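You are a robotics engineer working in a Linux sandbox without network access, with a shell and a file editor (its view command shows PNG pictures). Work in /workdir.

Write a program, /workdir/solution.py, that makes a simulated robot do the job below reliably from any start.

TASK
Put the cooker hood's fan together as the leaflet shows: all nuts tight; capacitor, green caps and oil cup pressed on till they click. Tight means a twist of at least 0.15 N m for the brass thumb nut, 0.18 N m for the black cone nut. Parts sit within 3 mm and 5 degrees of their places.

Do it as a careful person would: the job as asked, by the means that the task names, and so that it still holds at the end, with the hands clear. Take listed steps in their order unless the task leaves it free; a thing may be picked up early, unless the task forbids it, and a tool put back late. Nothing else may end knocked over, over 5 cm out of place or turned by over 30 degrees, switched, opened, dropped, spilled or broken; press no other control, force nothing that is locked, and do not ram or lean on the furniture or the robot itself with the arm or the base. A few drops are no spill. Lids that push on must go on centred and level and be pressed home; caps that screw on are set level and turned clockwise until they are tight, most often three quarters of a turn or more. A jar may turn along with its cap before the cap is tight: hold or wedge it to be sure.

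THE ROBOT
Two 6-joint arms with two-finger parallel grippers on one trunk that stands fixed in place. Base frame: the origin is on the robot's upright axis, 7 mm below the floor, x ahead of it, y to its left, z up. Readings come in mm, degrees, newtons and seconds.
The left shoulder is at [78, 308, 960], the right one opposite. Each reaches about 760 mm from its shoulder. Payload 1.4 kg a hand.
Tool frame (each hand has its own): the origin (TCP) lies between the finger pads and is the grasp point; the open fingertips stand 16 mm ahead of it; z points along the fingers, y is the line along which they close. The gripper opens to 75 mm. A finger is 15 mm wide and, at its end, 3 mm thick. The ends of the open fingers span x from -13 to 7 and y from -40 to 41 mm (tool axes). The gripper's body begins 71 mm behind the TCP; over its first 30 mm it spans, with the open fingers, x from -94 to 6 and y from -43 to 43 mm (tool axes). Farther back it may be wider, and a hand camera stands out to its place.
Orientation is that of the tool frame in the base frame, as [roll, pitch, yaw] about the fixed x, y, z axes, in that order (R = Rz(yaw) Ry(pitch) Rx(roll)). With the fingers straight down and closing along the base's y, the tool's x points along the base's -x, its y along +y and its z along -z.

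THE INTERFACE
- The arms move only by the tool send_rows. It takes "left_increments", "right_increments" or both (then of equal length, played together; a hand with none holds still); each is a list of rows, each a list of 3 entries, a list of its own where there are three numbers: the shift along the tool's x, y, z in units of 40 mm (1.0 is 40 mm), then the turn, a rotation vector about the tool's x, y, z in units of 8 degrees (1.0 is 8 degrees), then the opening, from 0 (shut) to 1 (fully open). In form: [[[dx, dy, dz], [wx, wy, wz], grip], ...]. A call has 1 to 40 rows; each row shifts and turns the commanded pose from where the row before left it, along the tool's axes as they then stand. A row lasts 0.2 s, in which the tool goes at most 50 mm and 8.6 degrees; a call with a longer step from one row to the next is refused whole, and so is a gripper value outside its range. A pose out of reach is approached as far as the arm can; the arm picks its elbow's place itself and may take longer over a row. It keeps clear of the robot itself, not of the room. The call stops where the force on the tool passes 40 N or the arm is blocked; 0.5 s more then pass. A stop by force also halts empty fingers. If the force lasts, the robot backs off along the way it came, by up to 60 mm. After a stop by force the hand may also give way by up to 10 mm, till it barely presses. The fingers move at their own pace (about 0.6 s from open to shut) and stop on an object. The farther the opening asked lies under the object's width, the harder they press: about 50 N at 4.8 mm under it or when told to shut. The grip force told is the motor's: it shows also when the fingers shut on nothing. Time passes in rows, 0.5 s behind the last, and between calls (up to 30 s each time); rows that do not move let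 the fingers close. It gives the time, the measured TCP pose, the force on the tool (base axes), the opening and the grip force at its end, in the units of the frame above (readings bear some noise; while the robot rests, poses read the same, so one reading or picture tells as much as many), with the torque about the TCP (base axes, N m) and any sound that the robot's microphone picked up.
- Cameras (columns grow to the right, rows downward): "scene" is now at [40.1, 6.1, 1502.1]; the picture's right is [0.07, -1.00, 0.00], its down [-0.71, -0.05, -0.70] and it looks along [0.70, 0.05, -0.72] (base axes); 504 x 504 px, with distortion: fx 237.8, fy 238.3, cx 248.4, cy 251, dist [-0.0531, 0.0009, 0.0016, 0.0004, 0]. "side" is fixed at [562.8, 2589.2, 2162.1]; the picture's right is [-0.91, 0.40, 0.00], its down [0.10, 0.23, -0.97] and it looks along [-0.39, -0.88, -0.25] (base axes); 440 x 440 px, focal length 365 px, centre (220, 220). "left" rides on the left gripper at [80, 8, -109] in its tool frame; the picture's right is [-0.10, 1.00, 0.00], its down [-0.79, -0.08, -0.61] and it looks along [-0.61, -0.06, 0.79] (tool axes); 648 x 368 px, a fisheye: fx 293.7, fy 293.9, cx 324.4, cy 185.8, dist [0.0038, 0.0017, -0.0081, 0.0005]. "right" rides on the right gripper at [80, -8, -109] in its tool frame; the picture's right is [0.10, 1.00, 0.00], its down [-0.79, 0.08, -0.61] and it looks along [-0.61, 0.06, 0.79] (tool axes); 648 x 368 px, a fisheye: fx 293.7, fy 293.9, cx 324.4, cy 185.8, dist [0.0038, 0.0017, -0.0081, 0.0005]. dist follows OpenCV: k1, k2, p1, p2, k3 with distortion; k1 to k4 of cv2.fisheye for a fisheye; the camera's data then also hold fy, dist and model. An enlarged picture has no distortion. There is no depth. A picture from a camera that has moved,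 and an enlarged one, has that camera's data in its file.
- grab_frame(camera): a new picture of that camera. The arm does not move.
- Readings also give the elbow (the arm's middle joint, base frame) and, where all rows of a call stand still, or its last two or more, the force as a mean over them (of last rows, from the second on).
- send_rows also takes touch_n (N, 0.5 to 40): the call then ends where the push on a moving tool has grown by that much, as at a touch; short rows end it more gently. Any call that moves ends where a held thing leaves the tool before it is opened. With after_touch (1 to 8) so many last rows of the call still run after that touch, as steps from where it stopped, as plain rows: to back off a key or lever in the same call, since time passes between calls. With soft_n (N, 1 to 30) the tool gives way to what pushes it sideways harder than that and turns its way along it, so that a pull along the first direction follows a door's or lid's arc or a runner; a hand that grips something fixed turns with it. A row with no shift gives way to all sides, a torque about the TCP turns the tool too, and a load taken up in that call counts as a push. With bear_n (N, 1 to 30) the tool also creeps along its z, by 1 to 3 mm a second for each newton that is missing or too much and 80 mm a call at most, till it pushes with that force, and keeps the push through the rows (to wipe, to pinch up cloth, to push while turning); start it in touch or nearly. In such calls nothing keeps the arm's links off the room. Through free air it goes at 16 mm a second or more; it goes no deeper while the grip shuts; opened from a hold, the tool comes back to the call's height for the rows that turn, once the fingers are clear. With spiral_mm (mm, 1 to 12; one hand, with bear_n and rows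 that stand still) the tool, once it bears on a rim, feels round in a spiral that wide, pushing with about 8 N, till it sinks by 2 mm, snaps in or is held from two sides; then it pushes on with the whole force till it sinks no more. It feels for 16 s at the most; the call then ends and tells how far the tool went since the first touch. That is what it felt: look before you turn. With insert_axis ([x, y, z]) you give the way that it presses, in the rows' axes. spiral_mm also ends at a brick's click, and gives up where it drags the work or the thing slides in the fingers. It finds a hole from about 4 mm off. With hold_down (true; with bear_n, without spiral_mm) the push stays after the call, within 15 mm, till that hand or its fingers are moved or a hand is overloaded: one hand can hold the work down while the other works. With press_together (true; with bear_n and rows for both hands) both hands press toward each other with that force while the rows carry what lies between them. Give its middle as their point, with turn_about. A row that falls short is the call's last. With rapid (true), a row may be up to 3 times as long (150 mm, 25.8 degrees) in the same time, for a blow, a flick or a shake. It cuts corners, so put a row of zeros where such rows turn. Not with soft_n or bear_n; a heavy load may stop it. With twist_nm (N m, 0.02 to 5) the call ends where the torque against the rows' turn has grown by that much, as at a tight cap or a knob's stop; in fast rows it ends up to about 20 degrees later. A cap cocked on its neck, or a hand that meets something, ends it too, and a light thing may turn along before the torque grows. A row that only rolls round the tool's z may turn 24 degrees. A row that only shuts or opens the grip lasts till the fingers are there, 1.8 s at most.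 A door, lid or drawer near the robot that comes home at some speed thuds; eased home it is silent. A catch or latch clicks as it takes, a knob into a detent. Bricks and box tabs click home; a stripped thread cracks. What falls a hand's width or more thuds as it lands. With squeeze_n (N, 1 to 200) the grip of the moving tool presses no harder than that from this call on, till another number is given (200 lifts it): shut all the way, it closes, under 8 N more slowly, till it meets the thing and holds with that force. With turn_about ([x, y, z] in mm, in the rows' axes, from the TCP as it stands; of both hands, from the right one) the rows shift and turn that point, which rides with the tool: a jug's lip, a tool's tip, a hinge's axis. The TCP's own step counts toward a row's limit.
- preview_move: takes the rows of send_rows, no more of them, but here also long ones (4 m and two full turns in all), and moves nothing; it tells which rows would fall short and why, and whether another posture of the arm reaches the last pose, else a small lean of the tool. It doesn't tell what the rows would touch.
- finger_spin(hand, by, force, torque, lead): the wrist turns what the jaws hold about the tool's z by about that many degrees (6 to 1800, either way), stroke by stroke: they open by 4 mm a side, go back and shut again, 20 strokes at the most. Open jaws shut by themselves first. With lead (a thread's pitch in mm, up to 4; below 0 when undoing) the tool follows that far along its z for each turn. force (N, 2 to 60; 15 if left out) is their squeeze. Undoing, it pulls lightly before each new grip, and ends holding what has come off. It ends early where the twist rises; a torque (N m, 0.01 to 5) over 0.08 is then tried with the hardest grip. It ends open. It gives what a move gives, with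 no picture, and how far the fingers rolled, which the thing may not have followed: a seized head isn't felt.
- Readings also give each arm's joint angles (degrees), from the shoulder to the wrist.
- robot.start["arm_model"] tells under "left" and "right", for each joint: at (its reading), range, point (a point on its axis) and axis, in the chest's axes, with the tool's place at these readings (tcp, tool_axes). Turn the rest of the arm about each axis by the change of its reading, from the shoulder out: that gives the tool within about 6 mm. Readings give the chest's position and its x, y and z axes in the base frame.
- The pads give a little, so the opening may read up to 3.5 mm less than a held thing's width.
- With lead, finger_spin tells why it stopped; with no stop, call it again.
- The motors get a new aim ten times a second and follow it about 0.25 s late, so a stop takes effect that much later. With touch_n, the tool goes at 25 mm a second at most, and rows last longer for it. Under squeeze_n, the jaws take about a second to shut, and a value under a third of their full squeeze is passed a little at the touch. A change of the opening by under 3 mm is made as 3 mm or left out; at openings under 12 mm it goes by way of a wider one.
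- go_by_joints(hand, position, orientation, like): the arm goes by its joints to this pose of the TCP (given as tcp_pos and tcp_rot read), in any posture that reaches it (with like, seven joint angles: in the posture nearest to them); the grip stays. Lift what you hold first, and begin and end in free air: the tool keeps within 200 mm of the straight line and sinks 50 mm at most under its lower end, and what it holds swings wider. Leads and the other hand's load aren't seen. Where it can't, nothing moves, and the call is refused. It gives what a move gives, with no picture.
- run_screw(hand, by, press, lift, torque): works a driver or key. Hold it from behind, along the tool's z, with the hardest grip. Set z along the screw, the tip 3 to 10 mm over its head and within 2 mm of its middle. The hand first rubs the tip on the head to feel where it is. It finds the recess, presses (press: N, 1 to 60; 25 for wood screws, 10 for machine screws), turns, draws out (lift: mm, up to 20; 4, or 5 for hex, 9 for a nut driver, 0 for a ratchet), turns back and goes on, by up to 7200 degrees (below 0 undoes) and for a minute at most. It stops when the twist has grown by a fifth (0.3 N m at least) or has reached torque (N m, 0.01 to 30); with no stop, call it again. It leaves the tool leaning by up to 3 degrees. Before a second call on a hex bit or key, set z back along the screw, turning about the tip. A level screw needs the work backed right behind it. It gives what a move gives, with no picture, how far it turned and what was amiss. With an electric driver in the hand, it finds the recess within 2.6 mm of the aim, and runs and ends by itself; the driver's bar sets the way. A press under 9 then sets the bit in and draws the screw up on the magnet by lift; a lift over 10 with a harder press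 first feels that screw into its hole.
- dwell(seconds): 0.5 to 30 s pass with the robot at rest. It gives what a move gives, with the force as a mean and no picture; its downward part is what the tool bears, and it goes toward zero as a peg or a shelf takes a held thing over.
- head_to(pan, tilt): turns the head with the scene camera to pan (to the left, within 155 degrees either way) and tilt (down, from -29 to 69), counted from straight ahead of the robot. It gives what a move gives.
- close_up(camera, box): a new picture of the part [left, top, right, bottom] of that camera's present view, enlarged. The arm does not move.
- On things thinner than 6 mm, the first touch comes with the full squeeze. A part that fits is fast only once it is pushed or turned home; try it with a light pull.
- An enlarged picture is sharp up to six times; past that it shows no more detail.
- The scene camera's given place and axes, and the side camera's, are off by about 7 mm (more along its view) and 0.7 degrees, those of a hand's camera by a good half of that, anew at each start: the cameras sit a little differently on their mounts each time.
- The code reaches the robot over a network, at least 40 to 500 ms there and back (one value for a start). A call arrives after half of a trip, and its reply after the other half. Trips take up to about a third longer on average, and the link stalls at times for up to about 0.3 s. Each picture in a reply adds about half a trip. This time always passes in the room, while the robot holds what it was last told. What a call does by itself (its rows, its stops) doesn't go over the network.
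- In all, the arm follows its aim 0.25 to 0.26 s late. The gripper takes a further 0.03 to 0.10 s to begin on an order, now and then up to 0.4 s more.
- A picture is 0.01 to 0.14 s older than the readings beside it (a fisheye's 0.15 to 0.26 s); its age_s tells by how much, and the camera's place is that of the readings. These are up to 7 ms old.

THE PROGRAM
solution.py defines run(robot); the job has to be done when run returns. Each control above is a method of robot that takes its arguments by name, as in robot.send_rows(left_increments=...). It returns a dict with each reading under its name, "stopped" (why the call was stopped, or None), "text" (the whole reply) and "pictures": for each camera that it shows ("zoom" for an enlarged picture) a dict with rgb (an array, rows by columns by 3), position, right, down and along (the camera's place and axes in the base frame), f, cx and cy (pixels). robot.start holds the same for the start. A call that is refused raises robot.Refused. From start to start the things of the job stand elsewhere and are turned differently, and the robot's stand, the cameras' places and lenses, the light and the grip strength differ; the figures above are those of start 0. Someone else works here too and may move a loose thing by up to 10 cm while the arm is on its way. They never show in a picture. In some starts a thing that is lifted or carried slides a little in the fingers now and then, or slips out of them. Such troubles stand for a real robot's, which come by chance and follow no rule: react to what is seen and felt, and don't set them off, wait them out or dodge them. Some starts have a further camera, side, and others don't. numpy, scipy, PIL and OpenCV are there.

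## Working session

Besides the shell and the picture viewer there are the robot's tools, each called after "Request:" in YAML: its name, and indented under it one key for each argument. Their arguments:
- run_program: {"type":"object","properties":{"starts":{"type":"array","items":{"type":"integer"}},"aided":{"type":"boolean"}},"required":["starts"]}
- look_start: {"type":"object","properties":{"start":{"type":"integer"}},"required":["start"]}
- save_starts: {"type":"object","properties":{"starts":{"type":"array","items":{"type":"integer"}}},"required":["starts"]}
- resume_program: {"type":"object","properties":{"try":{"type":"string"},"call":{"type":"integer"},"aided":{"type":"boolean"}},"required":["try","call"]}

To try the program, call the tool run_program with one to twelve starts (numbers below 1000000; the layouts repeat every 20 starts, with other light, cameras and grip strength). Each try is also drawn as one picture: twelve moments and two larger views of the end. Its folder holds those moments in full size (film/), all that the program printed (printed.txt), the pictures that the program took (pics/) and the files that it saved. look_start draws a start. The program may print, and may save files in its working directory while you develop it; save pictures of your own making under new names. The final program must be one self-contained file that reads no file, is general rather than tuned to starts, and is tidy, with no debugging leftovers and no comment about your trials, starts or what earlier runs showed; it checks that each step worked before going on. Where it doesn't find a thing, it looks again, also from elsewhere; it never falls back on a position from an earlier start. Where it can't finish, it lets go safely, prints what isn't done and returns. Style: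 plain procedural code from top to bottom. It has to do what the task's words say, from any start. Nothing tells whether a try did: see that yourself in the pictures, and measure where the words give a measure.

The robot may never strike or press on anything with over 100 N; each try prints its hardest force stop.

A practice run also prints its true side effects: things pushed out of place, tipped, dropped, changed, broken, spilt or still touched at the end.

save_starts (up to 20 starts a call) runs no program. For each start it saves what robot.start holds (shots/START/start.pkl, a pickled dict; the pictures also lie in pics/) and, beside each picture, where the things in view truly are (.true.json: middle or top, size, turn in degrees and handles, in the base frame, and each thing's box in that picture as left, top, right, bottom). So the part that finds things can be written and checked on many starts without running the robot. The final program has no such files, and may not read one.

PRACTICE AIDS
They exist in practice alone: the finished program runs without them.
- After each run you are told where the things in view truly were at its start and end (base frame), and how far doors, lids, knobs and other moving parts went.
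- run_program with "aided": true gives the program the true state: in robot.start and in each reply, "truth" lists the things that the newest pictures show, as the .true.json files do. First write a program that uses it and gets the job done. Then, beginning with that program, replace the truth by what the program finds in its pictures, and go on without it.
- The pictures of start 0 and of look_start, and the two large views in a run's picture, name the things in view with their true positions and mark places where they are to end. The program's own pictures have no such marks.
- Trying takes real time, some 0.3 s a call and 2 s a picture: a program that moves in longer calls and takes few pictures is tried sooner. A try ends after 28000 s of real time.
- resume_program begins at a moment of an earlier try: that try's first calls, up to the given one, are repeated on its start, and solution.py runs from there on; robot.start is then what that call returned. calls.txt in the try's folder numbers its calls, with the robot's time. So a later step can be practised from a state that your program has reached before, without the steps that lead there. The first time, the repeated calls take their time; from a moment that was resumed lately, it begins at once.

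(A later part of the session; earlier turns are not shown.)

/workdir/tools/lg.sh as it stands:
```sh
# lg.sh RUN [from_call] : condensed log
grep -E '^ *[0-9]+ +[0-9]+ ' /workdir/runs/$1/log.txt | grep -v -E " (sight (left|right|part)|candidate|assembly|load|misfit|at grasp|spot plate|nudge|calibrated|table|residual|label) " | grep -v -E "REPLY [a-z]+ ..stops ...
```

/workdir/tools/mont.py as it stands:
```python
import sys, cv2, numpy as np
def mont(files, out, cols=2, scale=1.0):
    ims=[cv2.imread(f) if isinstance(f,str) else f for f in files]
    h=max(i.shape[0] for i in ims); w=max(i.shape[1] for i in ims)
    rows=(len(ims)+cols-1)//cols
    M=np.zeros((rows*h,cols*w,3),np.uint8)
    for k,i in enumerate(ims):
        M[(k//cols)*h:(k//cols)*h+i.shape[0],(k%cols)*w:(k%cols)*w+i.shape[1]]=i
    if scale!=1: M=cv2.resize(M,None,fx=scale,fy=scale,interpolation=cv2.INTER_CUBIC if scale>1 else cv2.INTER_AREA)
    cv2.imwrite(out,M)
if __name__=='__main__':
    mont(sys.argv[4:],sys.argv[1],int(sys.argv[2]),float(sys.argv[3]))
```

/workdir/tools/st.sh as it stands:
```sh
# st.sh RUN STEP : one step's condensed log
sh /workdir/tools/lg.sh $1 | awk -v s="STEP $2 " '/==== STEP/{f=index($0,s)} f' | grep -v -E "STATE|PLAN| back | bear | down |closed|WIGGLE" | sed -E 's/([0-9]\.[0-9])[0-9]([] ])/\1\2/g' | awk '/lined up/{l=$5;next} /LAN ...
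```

```bash
cd /workdir && cd runs/045_start145 && python3 ../../tools/mont.py /workdir/tmp/m.jpg 3 0.7 v047.jpg v048.jpg v049.jpg v050.jpg v051.jpg
```

```text
[ WARN:0@0.036] global loadsave.cpp:275 findDecoder imread_('v051.jpg'): can't open/read file: check file path/integrity
Traceback (most recent call last):
  File "/workdir/runs/045_start145/../../tools/mont.py", line 12, in <module>
    mont(sys.argv[4:],sys.argv[1],int(sys.argv[2]),float(sys.argv[3]))
    ~~~~^^^^^^^^^^^^^^^^^^^^^^^^^^^^^^^^^^^^^^^^^^^^^^^^^^^^^^^^^^^^^^
  File "/workdir/runs/045_start145/../../tools/mont.py", line 4, in mont
    h=max(i.shape[0] for i in ims); w=max(i.shape[1] for i in ims)
  File "/workdir/runs/045_start145/../../tools/mont.py", line 4, in <genexpr>
    h=max(i.shape[0] for i in ims); w=max(i.shape[1] for i in ims)
          ^^^^^^^
AttributeError: 'NoneType' object has no attribute 'shape'
```

View /workdir/tmp/m.jpg

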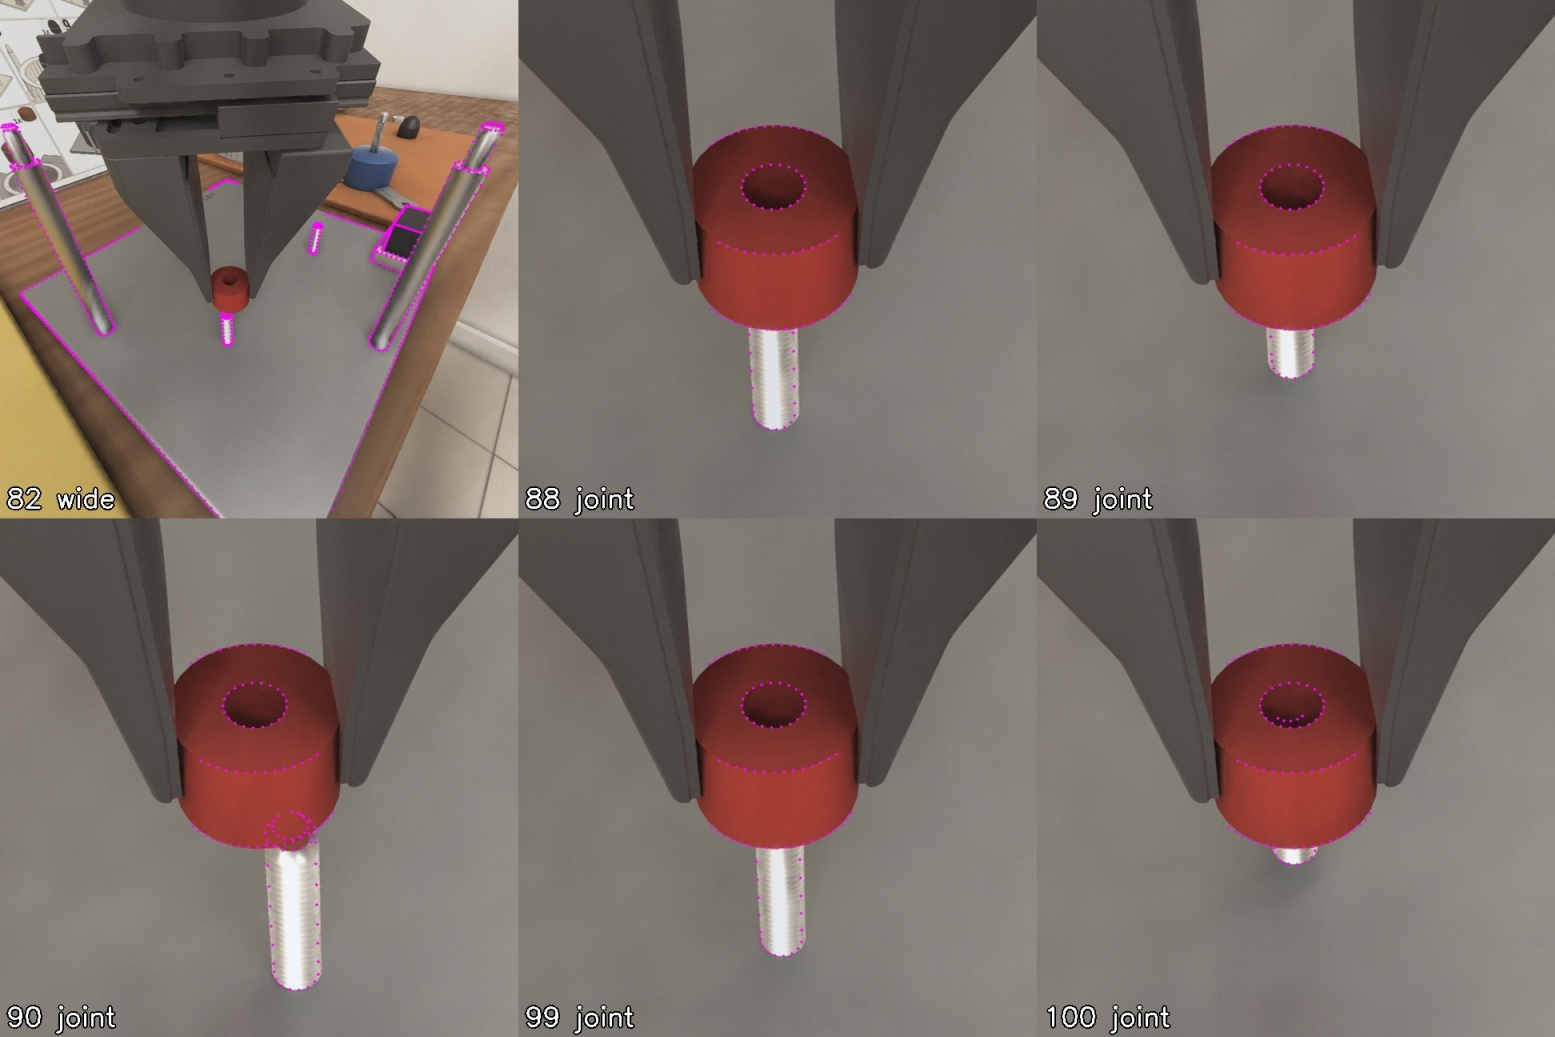

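```bash
cd /workdir && cd runs/045_start145 && python3 ../../tools/mont.py /workdir/tmp/m.jpg 4 0.65 v047.jpg v048.jpg v049.jpg v050.jpg; cat /workdir/src/m7_find.py
```

```text
# ------------------------------------------------------------ finding parts

# For each kind: how many there are, its colour, and the height and radius of its coloured patch.
LOOKS = {'housing': (1, 'slate', 100, 78), 'motor': (1, 'blue', 20, 26), 'impeller': (1, 'grey', 15, 62),
         'grease guard': (1, 'grey', 14, 52), 'oil cup': (1, 'brown', 15, 23), 'capacitor': (1, 'grey', 9, 18),
         'cone nut': (1, 'black', 13, 14), 'spacer': (1, 'white', 8, 9), 'thumb nut': (3, 'brass', 11, 11),
         'rubber mount': (3, 'red', 7, 10), 'green cap': (3, 'green', 9, 8)}
BIG_KINDS = ('housing', 'motor', 'impeller', 'grease guard')
YAW_PERIOD = {'housing': 360, 'motor': 120, 'capacitor': 180}    # all other parts are round
TWO_ENDED = ('rubber mount', 'spacer')


def share_of(views, colour, *heights):
    """For each cell of the grid, the share of the views that see this colour there."""
    total, weights = 0, 1e-7
    for view in views:
        eye, image = view['camera'][:3, 3], likeness(view, colour)
        nearness = 1 / (np.square(GRID[:, :1, 0] - eye[0]) + np.square(GRID[:1, :, 1] - eye[1]) + 200 ** 2)
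        total += nearness * np.min([from_above(view, image, height) for height in heights], axis=0)
        weights += nearness * from_above(view, view['free'][::2, ::2], heights[0])
    return total / weights


def span_of(values, least):
    """The range that these coordinates of a filled rectangle cover."""
    edges = np.arange(values.min() - 4, values.max() + 5)
    counts = np.convolve(np.histogram(values, edges)[0], np.ones(3), 'same')
    full = np.flatnonzero(counts > least * np.percentile(counts, 80))
    return edges[full[0]] + 0.5, edges[full[-1]] + 0.5


def map_table(views):
    """Finds the mats, the table's near edge and the foot of the leaflet."""
    table = WORLD['table']
    cells = np.dstack([GRID, np.full(GRID.shape[:2], table)])
    wood = share_of(views, 'wood', table)
    patches = []
    for colour in ('yellow', 'orange'):
        mask = share_of(views, colour, table + MAT_HEIGHT, table + 3) > 0.15 + 0.5 * wood
        _, labels, stats, _ = cv2.connectedComponentsWithStats(cv2.morphologyEx(np.uint8(mask), cv2.MORPH_OPEN, disc(2)))
        if len(stats) < 2:
            raise RuntimeError('the %s mat was not found' % colour)
        patches.append(cells[labels == 1 + stats[1:, cv2.CC_STAT_AREA].argmax()])
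    yaw = (cv2.minAreaRect(np.vstack(patches)[:, :2].astype(np.float32))[2] + 45) % 90 - 45
    bench = pose(rot_z(yaw), WORLD['plate']['pose'][:3, 3])
    spans = np.array([[span_of(values, 0.23) for values in apply(invert(bench), patch).T[:2]] for patch in patches])
    WORLD['mats'] = [(bench @ pose(np.eye(3), np.r_[span.mean(axis=1), 0]), np.r_[np.ptp(span, axis=1) / 2, MAT_HEIGHT])
                     for span in spans]
    right, left = spans[:, 1].min(), spans[:, 1].max()
    depth, across, _ = apply(invert(bench), cells[wood > 0.35]).T
    edge = span_of(depth[(depth < 0) & (np.abs(across) < 140)], 0.4)[0]
    depth, across, _ = apply(invert(bench), cells[share_of(views, 'grey', table) > 0.35]).T
    feet = [np.percentile(np.r_[depth[(depth > 160) & (np.abs(across - y) < 20)], 330], 3) for y in (-80, 0, 80)]
    foot = np.polyfit((-80, 0, 80), feet, 1)
    ends = span_of(np.r_[across[(np.abs(depth - np.polyval(foot, across) - 35) < 20) & (np.abs(across) < 260)], 0], 0.5)
    leaflet = [(np.polyval(foot, y) + 0.2 * z, y, z) for y in np.linspace(*ends, 24) for z in range(0, 280, 15)]
    sides = [(x, y, z) for x in range(-300, 300, 20) for y in (left + 240, right - 270) for z in range(0, 100, 20)]
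    WORLD.update(bench=bench, edge=edge, foot=foot, right=right, left=left, walls=apply(bench, leaflet + sides))
    note('table', yaw, spans.ravel(), WORLD['mats'][0][1], WORLD['mats'][1][1], edge, foot, np.array(ends))  #DEV


def on_bench(point, inset):
    """Whether a point lies in the working area, by this much."""
    depth, across, _ = apply(invert(WORLD['bench']), point)
    far = np.polyval(WORLD['foot'], across) - 8 if abs(across) < 270 else WORLD['foot'][1] + 90
    return (WORLD['edge'] + inset < depth < far - inset
            and WORLD['right'] - 170 + inset < across < WORLD['left'] + 170 - inset)


def levels_near(point, radius):
    """The heights of the table, the mats or the plate within a radius of a point."""
    points = point + radius * np.vstack([circle(2, 1), np.zeros(3)])
    heights = np.zeros(len(points))
    for frame, corner in slabs():
        heights[(np.abs(apply(invert(frame), points)) < corner)[:, :2].all(axis=1)] = corner[2]
    return WORLD['table'] + np.unique(heights)


def resting_turns(kind, leaning):
    """The ways in which a part may stand or lie, and also lean if it is at a mat's edge."""
    if kind in BIG_KINDS:
        yaws = [rot_z(yaw) for yaw in range(0, YAW_PERIOD.get(kind, 1), 6)]
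        return yaws + [rot_z(yaw) @ rot_x(tilt) @ rot_z(-yaw)
                       for tilt, step in ((6, 45), (11, 20)) for yaw in range(0, 360, step) if leaning]
    if kind == 'capacitor':
        return [rot_z(yaw) @ rot_x(tilt) for yaw in range(0, 180, 10) for tilt in (0, 90)]
    rings = [(0, 360), (90, 22.5), (180, 360)] + [(14, 60), (28, 45), (152, 45), (166, 60)] * leaning
    return [rot_z(yaw) @ rot_x(tilt) for tilt, step in rings for yaw in np.arange(0, 360, step)
            if tilt < 90 or kind not in TWO_ENDED or tilt + yaw / 180 < 91]


def resting_height(kind, turn):
    """How high a part's middle is over what it rests on."""
    return -((SHAPES[kind]['skin'] - SHAPES[kind]['centre']) @ turn[2]).min()


def has_its_colour(view, kind, frame):
    """Whether the picture shows a part's colour where the part would be."""
    shape = SHAPES[kind]
    pixels = project(view, apply(frame, 0.2 * shape['centre'] + 0.8 * shape['skin']))
    columns, rows = (pixels[is_free(view, pixels)] // 2).astype(int).T
    return likeness(view, LOOKS[kind][1])[rows, columns].sum() > 0.04 * len(rows)


def locate(view, kind, middle, sway, blockers):
    """Finds how a part lies whose middle is within some sway mm of this point."""
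    model, centre, eye = model_of(kind), SHAPES[kind]['centre'], view['camera'][:3, 3]
    size = SHAPES[kind]['size'] * view['focal'] / length(middle - eye)
    widths = [width for width in (7, 5, 3.5, 2.5, 1.7, 1.2, 1) if width < max(2, size / 12)]
    levels = levels_near(middle, SHAPES[kind]['size'] + sway)
    lean = 4 if kind in BIG_KINDS else 12
    cases = [(level, False, spread(sway, sway, 1, 0.6, 0.6, 12)) for level in levels]
    cases.append((levels[0], True, spread(sway, sway, 3, lean, lean, 12)))
    fits = []
    for level, leaning, doubt in cases:
        guesses = []
        for turn in resting_turns(kind, leaning):
            point = eye + (middle - eye) * (level + resting_height(kind, turn) - eye[2]) / (middle - eye)[2]
            guesses.append(align(view, model, pose(turn, point - turn @ centre), doubt, blockers))
        for guess, _ in sorted(guesses, key=lambda guess: -guess[1])[:4]:
            found = fit(view, model, guess, doubt, blockers, guess, widths)
            beneath = levels_near(apply(found['pose'], centre), SHAPES[kind]['girth'] + 3 if leaning else 2)
            likely = len(beneath) > 1 if leaning else level in beneath
            fits.append((found['support'] * (0.92 if leaning else 1) * (1 if likely else 0.7), found))
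    found = max(fits, key=lambda item: item[0])[1]
    others = []
    if kind == 'housing':       # one lug may have been taken for another
        frames = [found['pose'] @ pose(rot_z(a - b)) for a, b in itertools.permutations(POST_ANGLES, 2)]
        others = [fit(view, model, frame, found['doubt'] + spread(1, 1, 1, 0.5, 0.5, 3), blockers, frame, widths)
                  for frame in frames + [found['pose']]]
    elif kind in BIG_KINDS and found['score'] < 0.66:       # or one ring for another
        turns = [rot_z(yaw) @ rot_x(tilt) @ rot_z(-yaw) for tilt in (4, 9) for yaw in range(0, 360, 45)]
        others = [fit(view, model, turned_about(found['pose'], apply(found['pose'], centre), turn),
                      spread(3, 3, 3, 4, 4, 4), blockers, widths=widths) for turn in turns]
    return max([found] + others, key=lambda other: other['support'])


def clear_views(views, point, radius, blockers):
    """The views that show a ball in space best, the nearest first."""
    ball = point + radius * np.vstack([np.eye(3), -np.eye(3)[:2], np.zeros(3)])

    def cost(view):
        hidden = ~is_free(view, project(view, ball))
        for shape, at in blockers:
            hidden |= hidden_by(shape, at, ball, view['camera'][:3, 3])
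        return length(point - view['camera'][:3, 3]) + 150 * hidden.sum()

    return sorted([view for view in views if is_free(view, project(view, ball)).sum() > 2], key=cost)


def is_taken(point):
    """Whether a known part lies there."""
    return any(length((point - middle_of(part))[:2]) < LOOKS[part['kind']][3] + 4
               or np.hypot(*(apply(pose_of(part), SHAPES[part['kind']]['skin']) - point).T[:2]).min() < 9.5 * (part['kind'] == 'motor')
               for part in things(WORLD['plate']))


def candidates(views, kind):
    """Places where a patch of this kind's colour and size shows, the clearest first."""
    _, colour, height, radius = LOOKS[kind]
    share = share_of(views, colour, WORLD['table'] + 6 + height).astype(np.float32)
    kernels = [disc(round(radius * scale / GRID_STEP)) for scale in (1, 1.8)]
    inner, outer = [cv2.filter2D(share, -1, kernel / kernel.sum()) for kernel in kernels]
    evidence = inner - (1.2 if colour == 'grey' else 1) * outer
    peaks = np.argwhere((evidence > 0.07) & (evidence >= cv2.dilate(evidence, np.ones((radius + 1,) * 2, np.uint8))))
    places = [(evidence[tuple(cell)], np.r_[GRID[tuple(cell)], WORLD['table'] + 6 + height]) for cell in peaks]
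    places.sort(key=lambda place: -place[0])
    return [(strength, point) for strength, point in places if on_bench(point, 0) and not is_taken(point)]


def examine(views, kind, point):
    """Fits a part at a candidate's place in the best view, and scores it in the next ones too."""
    blockers = [(SHAPES[thing['kind']], pose_of(thing)) for thing in things() if thing['kind'] in BIG_KINDS]
    views = clear_views(views, point, LOOKS[kind][3], blockers)[:3]
    if not views:
        return None, 0.0
    middle = np.r_[point[:2], WORLD['table'] + 8 + SHAPES[kind]['centre'][2]] if kind in BIG_KINDS else point
    sway = 3 + LOOKS[kind][3] / 6
    found = locate(views[0], kind, middle, sway, blockers)
    if kind in BIG_KINDS and found['score'] < 0.6:
        middle = apply(locate(views[0], kind, middle, 2.2 * sway, blockers)['pose'], SHAPES[kind]['centre'])
        found = max(found, locate(views[0], kind, middle, sway / 2, blockers), key=lambda other: other['support'])
    scores = [found['score']]
    coloured = has_its_colour(views[0], kind, found['pose'])
    for view in views[1:]:
        found = fit(view, model_of(kind), found['pose'], found['doubt'] + spread(1.5, 1.5, 1.5, 1, 1, 1), blockers,
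                    widths=(2.5, 1.5, 1))
        scores.append(found['score'])
    for view in views:
        view.pop('gradients', None)
    DEV['examined'] = views[-1], scores  #DEV
    return {'kind': kind, 'pose': found['pose']}, coloured * np.mean(scores)


def find_parts(views, kind):
    """Adds the parts of a kind that are not yet known and that these views show."""
    missing = LOOKS[kind][0] - sum(part['kind'] == kind for part in WORLD['parts'])
    if not missing:
        return
    finds = []
    for strength, point in candidates(views, kind)[:missing + 2]:
        part, score = examine(views, kind, point)
        note('candidate', kind, point.round(), strength, score, part and tilt_of(part['pose']))  #DEV
        if score > 0.42 and score + strength > 0.6:
            finds.append((score + strength, part))
    for _, part in sorted(finds, key=lambda find: -find[0]):
        if missing and not is_taken(part['pose'][:3, 3]):
            WORLD['parts'].append(part)
            missing -= 1


def survey(roll):
    """Pictures of the table from high above, with the wrists rolled sideways by this much."""
    plate, views = WORLD['plate']['pose'][:3, 3], []
    for hand in ('right', 'left'):
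        park()
        ends = [-SIDE[hand] * heading(point - shoulder(hand)) for point in (plate, (400, plate[1] + SIDE[hand] * 500, 0))]
        for reach, count in (((-25, 112, 82), 3), ((10, 75, 82), 4), ((38, 44, 82), 4)):
            for slew in np.linspace(*ends, count):
                swing_to(hand, [slew + 0.8 * roll, *reach, 90 + roll, 0])
                views.append(take_view(hand, (FISHEYE_CENTRE[0], 0), 150))
            ends.reverse()
    return views


def take_stock(views):
    for kind in LOOKS:
        find_parts(views, kind)


def go_and_look(hand, point, distance, *but):
    """Brings the hand's camera to a clear view of a point, from about this far."""
    points, blockers = obstacles(), blockers_for(hand, *but)
    ball = point + 12 * np.vstack([np.eye(3), -np.eye(3)[:2]])

    def cost(q):
        eye = (tool_at(hand, q) @ CAMERA_MOUNT[hand])[:3, 3]
        hidden = sum(hidden_by(shape, at, ball, eye).sum() for shape, at in blockers)
        return length(eye - point) + 60 * hidden + 2 * abs(angle_between(eye - point, UP) - 38) + 0.3 * abs(q[5])

    options = [q for q in viewpoints(hand, point, distance, distance + 170, 40)
               if clearance(tool_at(hand, q), 75, points) > 24]
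    return any(travel(hand, q) for q in sorted(options, key=cost)[:3])


def read_label(view, frame):
    """Turns a lying capacitor's frame so that its top is the end that the print lies nearer to."""
    face = np.sign(frame[2, 1])
    x, z = np.meshgrid(*[np.arange(-14.5, 14.6, 0.25)] * 2)
    pixels = project(view, apply(frame, np.dstack([x, np.full(x.shape, 9 * face), z + 17])))
    image = cv2.remap(view['rgb'].mean(axis=2), pixels.astype(np.float32), None, cv2.INTER_LINEAR)
    ink = cv2.morphologyEx(cv2.GaussianBlur(image, (0, 0), 1.5), cv2.MORPH_TOPHAT, disc(9))
    ink = ink > 0.5 * np.percentile(ink, 97)
    offset = np.array([x[ink].mean(), z[ink].mean()])
    note('label', offset, ink.mean())  #DEV
    quarter = round(math.degrees(math.atan2(*offset)) / 90)
    return frame @ turned_about(np.eye(4), SHAPES['capacitor']['centre'], rot_y(90 * quarter))


def least_score(kind):
    """The share of a part's edges that must show for it to count as seen. Those of the nuts are faint."""
    return (0.41 if kind in SCREWED else 0.49) - 0.04 * WORLD['slack']


def inspect(part):
    """Takes a close look at how a loose part lies, and tells whether it is still there."""
    kind, middle = part['kind'], middle_of(part)
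    size = SHAPES[kind]['size']
    hands = sorted(SIDE, key=lambda hand: reach_to(hand, part))
    hand = next((hand for hand in hands if go_and_look(hand, middle, 150 + 1.5 * size, part)), hands[0])
    view, blockers = photograph(hand, middle, 1.1 * size + 22), blockers_for(hand, part)
    found = locate(view, kind, middle, 5, blockers)
    if kind == 'capacitor' and abs(found['pose'][2, 1]) > 0.7:
        frame = read_label(view, found['pose'])
        found = fit(view, model_of(kind), frame, found['doubt'] + spread(1, 1, 0.5, 1, 1, 1), blockers, frame, (7, 4, 2, 1))
    note('inspect', kind, hand, view['n'], found['score'], tilt_of(found['pose']), middle_of({'kind': kind, 'pose': found['pose']}) - middle)  #DEV
    show(view, 'inspect %.2f' % found['score'], (model_of(kind), found['pose'], blockers))  #DEV
    if found['score'] > least_score(kind) and has_its_colour(view, kind, found['pose']):
        part['pose'], part['doubt'] = found['pose'], found['doubt']
        return True
    WORLD['surprise'] = middle
    look_again(hand, part)
    return False


def look_again(hand, part):
    """Forgets where a part was, and looks for it round that place."""
    kind, middle = part['kind'], middle_of(part)
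    size, views = SHAPES[kind]['size'], []
    WORLD['parts'] = [other for other in WORLD['parts'] if other is not part]
    known = len(loose(kind))
    for offsets in ([(0, -50), (0, 0), (0, 50)], [(-80, 50), (-80, -50), (80, -50), (80, 50)]):
        for offset in offsets:
            point = np.r_[middle[:2] + offset, WORLD['table']]
            go_and_look(hand, point, 320 + size / 2)
            views.append(photograph(hand, point, 180 + size))
        take_stock(views)
        if len(loose(kind)) > known:
            break


def review():
    """After a hand has met or seen something unexpected, checks that the big parts near it are where they were."""
    point = WORLD['surprise']
    for kind in BIG_KINDS:
        for part in loose(kind):
            if point is not None and length((middle_of(part) - point)[:2]) < SHAPES[kind]['girth'] + 200:
                inspect(part)
    WORLD['surprise'] = None
```

View /workdir/tmp/m.jpg

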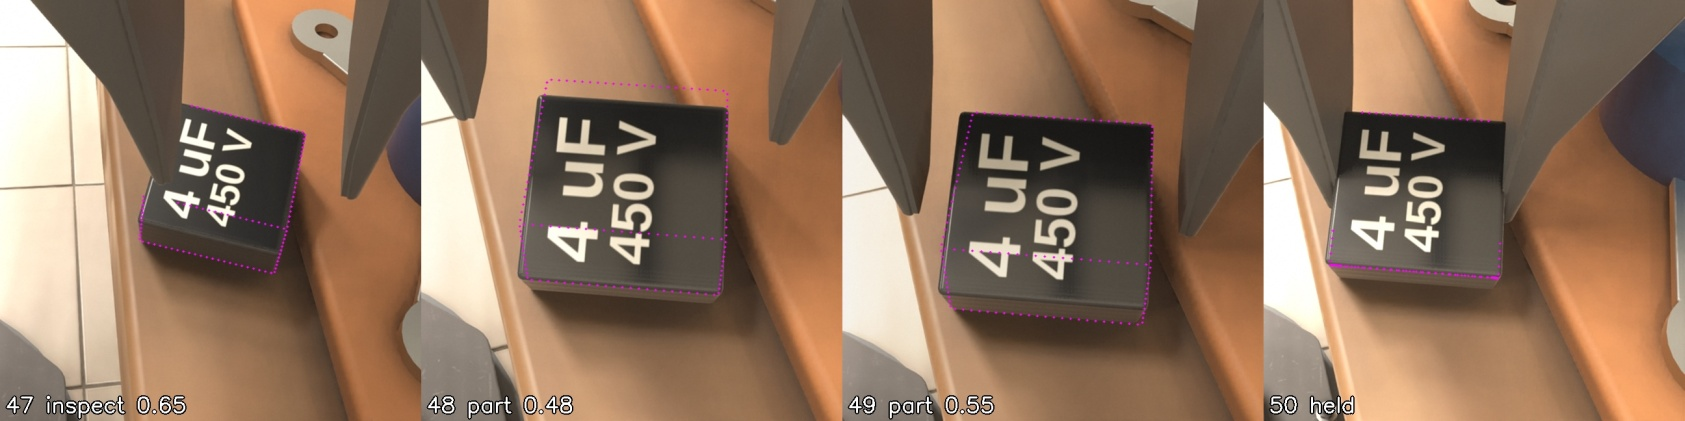

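```bash
cd /workdir && for s in 146 151 155; do echo == $s; sh tools/st.sh 045_start$s 10 150 | grep -v -E "lined up|STATE" | head -48; done
```

```text
== 146
739 ==== STEP 10 cone nut
741 inspect cone nut right 218 0.6 2.0 [0.5 -1.9 1.3]
741 PICK right cone nut (0, 18, 0) [519.4 -292.7 750.3]
783 LANDED cone nut 230 [-4.5 -4.6 -0.1 -3.2 3.6 0. ] [-2.9 -3.0 -2.0] [-0.1 -0.6 5.3] miss 0.2
813 LANDED cone nut 237 [-1.7 -2.3 0.2 4.3 -4.0 -0.0] [-0.1 -0.7 -1.9] [2. 2.2 4.6] miss 0.4
825 LANDED cone nut 242 [-2.9 -3.5 0.5 2.6 -4.9 0.0] [-1.4 -1.9 -1.6] [1. 0.5 4.1] miss 0.1
841 LANDED cone nut 247 [1.3 1.5 8.7 -2.1 3.3 -0. ] [-0.0 0.0 10.5] [-0.8 -1.1 4.1] miss 0.2
846 SEAT cone nut 249 0.1 [-0.3 -0.1 92.2] 2.25
846 NOT SECURED cone nut
1002 inspect cone nut left 324 0.3 149.6 [-3.1 -4.6 0.2 ]
1010 inspect housing left 328 0.7 0.4 [-0.3 0.1 -0.4 ]
1012 inspect cone nut left 329 0.2 150.6 [6.2 -3.6 5.2]
1028 inspect housing left 337 0.7 0.4 [-0.9 1.0 -0.0]
1166 Traceback (most recent call last):
== 151
993 ==== STEP 10 cone nut
995 inspect cone nut right 255 0.7 2.6 [-1.2 0.3 4.5]
995 PICK right cone nut (285, 18, 0) [534.1 -385.0 761.8]
1026 LANDED cone nut 265 [-0.1 0.0 0.8 -0.7 1.1 0. ] [-0.1 0.1 0.8] [-2.1 -1.6 4.6] miss 0.2
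1042 LANDED cone nut 272 [-0.0 0.0 0.7 -0.6 0.9 0. ] [-0.0 0.0 0.8] [-2.3 -3.1 3.3] miss 0.5
1073 LANDED cone nut 280 [0. 0.1 0.7 -0.6 1.0 0. ] [-0.0 0.0 0.7] [-3.5 -3.1 3. ] miss 0.8
1098 LANDED cone nut 287 [-0.0 0.0 0.8 -0.7 0.9 0. ] [-0.0 0.0 0.8] [-2.8 -0.4 2.6] miss 0.5
1105 LANDED cone nut 292 [-0.0 0.0 0.8 -0.7 0.8 0. ] [-0.0 0.0 0.8] [0. -0.8 6.8] miss 0.3
1124 LANDED cone nut 298 [-0.0 0.0 0.8 -0.7 0.9 0. ] [-0.0 0.0 0.8] [-6.3 -4.5 2.3] miss 0.5
1124 SET DOWN right [434.9 -325.4 758.0] 0.0
1125 BUMP right [-31.3 -115.1 -64.9 -22.7 8.6 -8.2]
1126 SET DOWN right [438.7 -275.6 758.0] 0.0
1127 BUMP right [-24.6 -75.4 -59.0 -18.2 6.7 -4.5]
1128 SET DOWN right [484.8 -329.2 758.0] 0.0
1129 BUMP right [21.0 -123.7 -58.4 -21.1 -2.9 -8.4]
1130 SET DOWN right [481.0 -379.1 758.0] 0.0
1131 REPLY right ['stops so far: 1, the hardest at 42 N', 'stopped in row 9 (right hand): the force on the tool passed its limit at 42 N (the readings
1132 BUMP right [19.2 -175.7 -64.5 -27.5 -3.6 -10.8]
1132 LOST cone nut 29.7 25.8
1137 find plate 300 0.26
1140 find plate 302 0.24
1143 find plate 304 0.23
1146 find plate 306 0.19
1146 Traceback (most recent call last):
== 155
943 ==== STEP 10 cone nut
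945 inspect cone nut right 279 0.6 1.0 [-1.2 -0.1 4.1]
945 PICK right cone nut (255, 36, 0) [384.9 -198.8 744.1]
979 LANDED cone nut 289 [1.1 1.4 1.0 0.4 -0.4 -0. ] [0.1 -0.1 1.7] [0.4 1.4 4.6] miss 0.3
984 SEAT cone nut 291 0.6 [0.0 -1.1 95.5] 4.4
984 PICK right cone nut (255, 36, 0) [432.6 171.3 836.9 ]
984 NOT SECURED cone nut
989 inspect cone nut left 293 0.0 0.0 [64.2 -15.9 -85.4]
1141 Traceback (most recent call last):
```

```bash
cd /workdir && cd runs/045_start146 && python3 ../../tools/mont.py /workdir/tmp/m.jpg 4 0.62 v221.jpg v222.jpg v229.jpg v230.jpg v247.jpg v249.jpg ../045_start151/v265.jpg ../045_start155/v291.jpg; awk '($2+0>=745 && $2+0<=790)' log.txt | grep -v -E "nudge" | sed -E 's/ +/ /g' | cut -c1-200 | head -40; cd ..; grep -h "LANDED cone" 038*/log.txt 045*/log.txt | sed -E 's/ +/ /g' | cut -c1-130
```

```text
1558 746 sight part 220 0.61 [-0.4 0.46 0.19 -0.11 0.38 1.04]
1562 749 at grasp [ 0.02 -0.29 -0.11 -0.47 0.02 1.09]
1563 750 closed cone nut 26.2 27.5
1563 751 load 221 0.69 [-0.36 -0.84 0.6 0.13 0.61 -0.05]
1566 752 STATE held752 cpu 106.1
1570 754 assembly 222 0.68 [-1.36 1.45 0.37 -0.2 -0.07 0.12]
1570 755 assembly 223 0.62 [-0.34 0.05 0.07 0.1 0.15 0.07]
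1570 755 load 223 0.67 [-0.21 -0.06 0.26 0.21 -0.17 -0.07]
1570 756 assembly 224 0.61 [-0.13 -0.01 0.07 0.01 0.05 0.01]
1570 756 load 224 0.66 [-0.01 -0.03 0.03 0.24 0.05 -0.08]
1582 766 assembly 225 0.7 [ 0.89 -0.95 0.53 -0.18 -0.01 -0.15]
1582 767 assembly 226 0.65 [-0.3 -0.06 0.05 0.03 0.14 0.06]
1582 767 load 226 0.68 [-1.66 -0.03 0.62 0.15 -5.94 -0.04]
1582 767 lined up 0 1.48 [ 0.44 -1.63 -3.92 -3.36 3.74 -0. ]
1587 772 assembly 227 0.66 [ 0.53 -0.67 -0.08 -0.01 0.1 0.01]
1587 772 load 227 0.64 [-0.09 -0.02 0.04 0.04 -0.35 -0.01]
1587 772 lined up 1 0.82 [ 0.12 -1.04 -3.77 -3.41 4.19 0. ]
1593 778 assembly 228 0.67 [-0.43 0.39 0.02 0.03 -0.01 0. ]
1593 778 load 228 0.64 [-0.02 0.01 0.03 -0.27 -0.18 0.06]
1593 778 lined up 2 0.65 [-0.66 0.19 -3.82 -3.37 4.41 0. ]
1595 780 assembly 229 0.67 [ 0.05 -0.27 -0.03 0.01 0. 0. ]
1595 780 load 229 0.65 [ 0.03 0.02 -0.02 0.2 0.19 -0.04]
1595 780 lined up 3 0.23 [-0.21 -0.1 -3.89 -3.13 4.28 0. ]
1600 783 assembly 230 0.66 [-1.39 0.63 -0.66 -0.05 0.05 -0. ]
1600 783 load 230 0.63 [-0.86 0.06 -0.42 -0.44 1.04 0.11]
1600 783 LANDED cone nut 230 [-4.55 -4.61 -0.17 -3.24 3.64 0. ] [-2.99 -3.06 -2.05] [-0.1 -0.6 5.3]
1602 785 assembly 231 0.57 [ 0.45 0.23 0.94 0.09 -0.05 0. ]
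1602 785 load 231 0.64 [ 0.03 0.05 -0.14 -0.09 -0.07 0.02]
1605 787 assembly 232 0.66 [-0.49 0.15 -0.19 0.06 0.02 -0. ]
1605 787 load 232 0.67 [ 0.05 0. -0.06 0.02 0.09 -0. ]
2120 1076 LANDED cone nut 293 [ 0.53 0.95 1.16 0.78 0.03 -0.01] [-0.12 0.09 1.61] [1.2 1.1 5.8]
1641 794 LANDED cone nut 241 [ 0.17 0.01 1.09 0.55 0.21 -0. ] [0.03 0.07 1.19] [-1.4 0.6 4.8]
2002 826 LANDED cone nut 254 [-0.2 -0.05 1.39 -0.24 0.4 -0. ] [-0.1 0.08 1.25] [-1.4 1. 4.3]
2036 1161 LANDED cone nut 332 [ 0.66 0.12 0.64 0.25 -0.01 -0. ] [ 0.26 -0.27 0.96] [1.1 0.4 4.1]
2044 1169 LANDED cone nut 336 [ 0.38 0.27 1.41 2.42 -3.15 -0.02] [ 0.05 -0.05 1.68] [ 0.8 -0.2 4.1]
1493 701 LANDED cone nut 217 [ 0.41 0.15 1.64 3.17 -2.79 -0. ] [ 0.17 -0.14 1.9 ] [-1.2 -1.2 5.3]
1625 806 LANDED cone nut 258 [ 0.67 0.86 1.2 0.36 0.17 -0. ] [-0.05 0.04 1.65] [ 0.5 -0.5 5.4]
1582 823 LANDED cone nut 229 [-0.18 0.19 2.47 2.63 -2.73 -0.02] [-0.15 0.21 2.43] [-0.9 -0.6 5.6]
1731 939 LANDED cone nut 257 [ 0.44 0.48 1.13 0.35 -0.45 -0. ] [ 0.03 -0.03 1.44] [-0.2 -0.8 4.6]
1600 783 LANDED cone nut 230 [-4.55 -4.61 -0.17 -3.24 3.64 0. ] [-2.99 -3.06 -2.05] [-0.1 -0.6 5.3]
1633 813 LANDED cone nut 237 [-1.7 -2.3 0.25 4.33 -4.04 -0.02] [-0.14 -0.75 -1.96] [2. 2.2 4.6]
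1647 825 LANDED cone nut 242 [-2.99 -3.52 0.58 2.65 -4.94 0.01] [-1.43 -1.97 -1.68] [1. 0.5 4.1]
1668 841 LANDED cone nut 247 [ 1.37 1.5 8.7 -2.16 3.33 -0. ] [-0.09 0.09 10.58] [-0.8 -1.1 4.1]
2018 1021 LANDED cone nut 297 [ 1.59 0.35 1.04 0.34 -0.48 0. ] [ 0.88 -0.53 1.53] [ 2. -0.8 4.4]
1945 1026 LANDED cone nut 265 [-0.11 0.09 0.85 -0.71 1.17 0. ] [-0.1 0.1 0.84] [-2.1 -1.6 4.6]
1960 1042 LANDED cone nut 272 [-0.02 0.08 0.78 -0.66 0.99 0. ] [-0.05 0.05 0.82] [-2.3 -3.1 3.3]
1990 1073 LANDED cone nut 280 [ 0. 0.13 0.7 -0.69 1.07 0. ] [-0.06 0.07 0.79] [-3.5 -3.1 3. ]
2016 1098 LANDED cone nut 287 [-0.07 0.04 0.84 -0.76 0.96 0. ] [-0.06 0.06 0.82] [-2.8 -0.4 2.6]
2022 1105 LANDED cone nut 292 [-0.05 0.07 0.81 -0.74 0.89 0. ] [-0.06 0.06 0.83] [ 0. -0.8 6.8]
2040 1124 LANDED cone nut 298 [-0.03 0.08 0.8 -0.76 0.95 0. ] [-0.06 0.05 0.83] [-6.3 -4.5 2.3]
1748 848 LANDED cone nut 269 [ 0.52 0.03 1.09 -2.17 2.1 0. ] [ 0.35 -0.23 1.24] [-1.2 -2.9 5. ]
2063 922 LANDED cone nut 271 [-0.73 -0.15 1.87 -0.17 0.48 -0. ] [-0.12 0.2 1.11] [-2.8 -1.2 2. ]
1866 979 LANDED cone nut 289 [ 1.13 1.4 1.02 0.49 -0.47 -0. ] [ 0.18 -0.11 1.76] [0.4 1.4 4.6]
2008 1043 LANDED cone nut 268 [-0.39 0.1 2.34 2.52 -1.96 -0.02] [-0.25 0.24 2.11] [ 0.2 -0.3 4.2]
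1649 855 LANDED cone nut 256 [ 0.27 0.33 1.78 0.18 -4.76 -0. ] [0.05 0.36 1.97] [-0.1 0.3 0.5]
```

View /workdir/tmp/m.jpg

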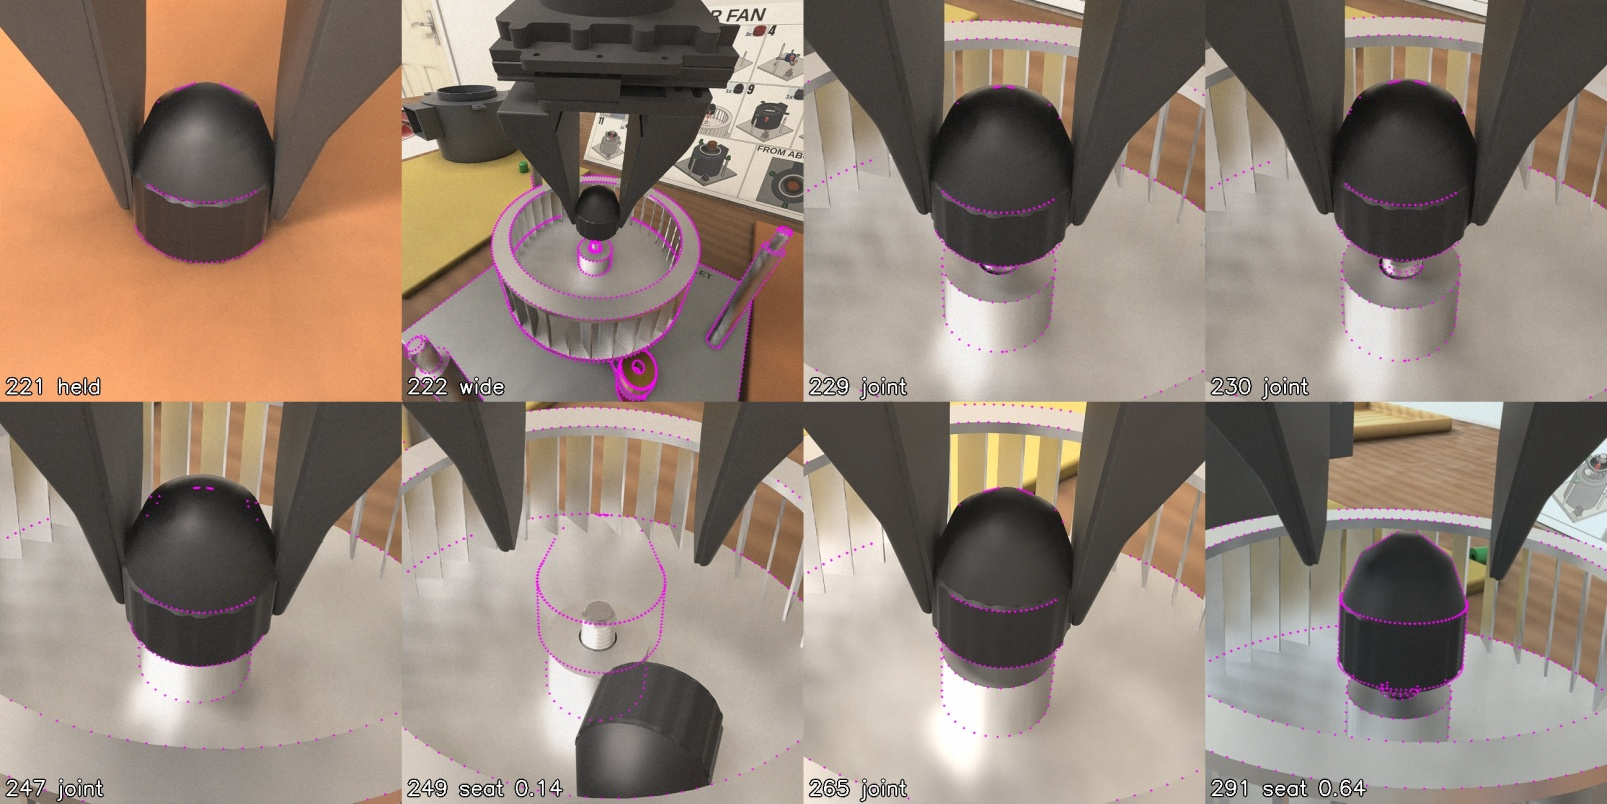

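```bash
cd /workdir && for st in 1 2 3; do sh tools/st.sh 045_start147 $st 130 | grep -v -E "lined up|STATE" | head -90; done; echo; sh tools/st.sh 045_start156 8 150 | grep -v -E "lined up|STATE" | head -60
```

```text
180 ==== STEP 1 rubber mount
183 inspect rubber mount left 67 0.8 89.9 [1.1 -1.3 0.7]
183 PICK left rubber mount (180, 114, 0) [404.1 278.3 757.4 ]
193 SET DOWN left [475.6 130.2 767.0] 90.0
200 inspect rubber mount left 72 0.8 0.1 [1.0 -0.2 0.5 ]
200 PICK right rubber mount (60, 18, 0) [412.8 106.3 757.5]
248 LANDED rubber mount 85 [-0.4 1.7 3.4 -0.8 1.4 0. ] [-0.6 -2.5 6.5] miss 1.8
276 LANDED rubber mount 93 [-1.1 -1.1 17.4 -2.8 5.0 -0.0] [0.3 0.2 0.9] miss 0.4
279 PUSHED [-1.9 -0.9 22.9 -2.5 4.7 -0.0]
283 SEAT rubber mount 96 0.9 [0.0 62.0 12.2] 0.74
283 ==== STEP 2 rubber mount
286 inspect rubber mount left 97 0.8 0.2 [0.7 -0.1 1.1]
286 PICK left rubber mount (15, 30, 0) [468.5 279.6 757.7 ]
296 SET DOWN left [459.7 250.8 757.0] 0.0
306 find plate 104 0.63
308 inspect rubber mount left 105 0.8 0.2 [-0.0 -0.3 -1.8]
308 PICK left rubber mount (300, 12, 0) [458.6 248.7 757.2]
323 inspect housing left 108 0.1 11.5 [-3.0 3.5 5.3]
331 inspect rubber mount left 112 0.7 0.1 [1.5 -0.6 -0.5]
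331 PICK left rubber mount (45, 12, 0) [459.4 248.0 757.2]
344 REPLY left ['stopped in row 17 (left hand): the held thing left the tool; the commanded pose is now the measured one']
345 BUMP left [2.4 -2.4 4.2 -0.5 -0.9 -0.0]
345 LOST rubber mount 0.0 18.5
351 inspect housing left 117 0.7 0.1 [-1.1 1.4 0.4 ]
353 inspect rubber mount left 118 0.3 89.8 [-8.1 -9.9 3.5]
361 inspect housing left 122 0.6 0.3 [-0.5 -1.6 0.2]
363 inspect rubber mount left 123 0.8 89.9 [-1.7 0.0 -0.7]
363 PICK left rubber mount (180, 138, 0) [421.9 16.1 767.9]
375 SET DOWN left [445.8 -218.7 767.0] 90.0
383 inspect rubber mount right 128 0.8 89.7 [-0.3 2.0 -0.1]
383 PICK right rubber mount (0, -48, 0) [444.6 -209.9 766.7 ]
397 SET DOWN right [382.6 -396.3 759.3] 13.0
404 inspect rubber mount right 133 0.7 0.2 [2.0 -2.0 -1.3]
404 PICK right rubber mount (345, 12, 0) [378.9 -386.9 757.5]
419 inspect motor right 136 0.6 0.1 [0.6 0.4 1.4 ]
421 inspect impeller right 137 0.6 0.4 [7.1 1.2 4.4 ]
423 inspect grease guard right 138 0.7 0.7 [2.1 -1.7 3.6]
425 inspect rubber mount right 139 0.7 0.3 [-0.0 -0.4 0.5]
425 PICK right rubber mount (165, 12, 0) [379.1 -386.1 758.4]
475 LANDED rubber mount 152 [6.6 -3.3 5.6 5.9 1.5 -0.0] [0.8 -1.4 8. ] miss 0.2
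509 LANDED rubber mount 160 [5.5 -0.4 4.2 7.3 2.4 -0.0] [2.5 2.8 9.1] miss 0.2
539 LANDED rubber mount 167 [4.4 -2.6 4.6 3.5 2.0 -0.0] [-0.5 -1.6 7.9] miss 0.4
564 LANDED rubber mount 174 [5.5 -2.6 4.2 3.1 2.2 -0.0] [1.6 0.2 9.4] miss 0.2
589 LANDED rubber mount 182 [4.4 -4.5 4.3 3.2 3.1 -0.0] [2.5 0.1 9.1] miss 0.2
610 LANDED rubber mount 189 [6.4 -5.4 4.3 4.7 3.5 -0.0] [-1. -2.9 4.8] miss 0.3
611 SET DOWN right [422.0 -222.6 757.0] 0.0
621 inspect rubber mount left 192 0.8 90.2 [1.5 2.5 -0.8]
621 PICK right rubber mount (15, -48, 0) [479.3 132.7 766.8]
637 SET DOWN right [382.6 -396.3 759.3] 13.0
646 inspect rubber mount right 197 0.7 0.1 [2.7 -0.4 -0.3]
646 PICK right rubber mount (345, 12, 0) [381.2 -392.0 757.8]
656 inspect motor right 200 0.6 0.1 [-0.7 2.0 0.1]
658 inspect impeller right 201 0.6 0.4 [-1.7 -0.9 -0.4]
660 inspect grease guard right 202 0.7 0.7 [2.7 0.8 1.4]
662 inspect rubber mount right 203 0.7 90.1 [1.5 -6.7 3.5]
662 PICK right rubber mount (0, -48, 0) [380.4 -407. 767.5]
674 SET DOWN right [382.6 -396.3 759.3] 13.0
681 inspect rubber mount right 208 0.8 0.0 [2.9 -0.2 -0.9]
681 PICK right rubber mount (345, 12, 0) [381.2 -388.0 757.8 ]
725 LANDED rubber mount 220 [5.7 -0.2 4.0 -1.8 1.7 0. ] [2.1 -0.3 7.3] miss 0.4
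734 Traceback (most recent call last):

972 ==== STEP 8 spacer
975 inspect spacer right 258 0.5 31.1 [8.5 4.9 -2.1]
975 NO REGRASP spacer {'left': 0, 'right': 0}
977 inspect spacer right 259 0.5 30.4 [1.0 0.0 -0.0]
977 NO REGRASP spacer {'left': 0, 'right': 0}
979 inspect spacer right 260 0.5 28.9 [-1.2 -2.6 0.5]
979 NO REGRASP spacer {'left': 0, 'right': 0}
981 inspect spacer right 261 0.5 31.8 [2.4 1.2 -1.6]
981 NO REGRASP spacer {'left': 0, 'right': 0}
983 inspect spacer right 262 0.5 32.1 [0.4 -0.7 0.4]
983 NO REGRASP spacer {'left': 0, 'right': 0}
985 inspect spacer right 263 0.4 33.4 [-2.4 -0.8 -0.1]
993 inspect impeller right 267 0.7 0.2 [0.0 0.3 0.2 ]
995 inspect spacer right 268 0.6 90.6 [-4.3 -11.5 -0.8 ]
995 NO REGRASP spacer {'left': 0, 'right': 0}
997 inspect impeller right 269 0.6 0.1 [0.1 -0.4 0.1]
997 PICK right impeller (30, 30, 0) [593.9 -139.5 751.9]
1009 weight 1.2 [-0.1 -1.0 -0.0 -0.4 0.0 -0.0] [0. -0.3 -0.2 -0.5 -0.0 -0.0]
1009 SET DOWN right [451.9 -128.7 750.9] 0.0
1018 inspect spacer right 274 0.0 1.5 [4.2 1.2 -2.9]
1026 inspect impeller right 278 0.6 0.0 [0.4 -1.3 -1.4 ]
1028 inspect spacer right 279 0.3 92.9 [-0.0 2. 0.2]
1036 inspect grease guard right 283 0.7 8.1 [-1. -0.9 4.0]
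1038 inspect spacer right 284 0.1 28.6 [-7.8 0.6 4.5]
1046 inspect grease guard right 288 0.7 8.0 [-1.5 2.2 0.3]
1048 inspect spacer right 289 0.8 31.9 [-8.8 6.8 -2.3]
1056 inspect grease guard right 293 0.7 8.0 [-0.1 -4.2 -1.0]
1059 inspect spacer left 294 0.5 89.8 [13.7 -3.1 3. ]
1059 NO REGRASP spacer {'left': 0, 'right': 0}
1059 Traceback (most recent call last):
```

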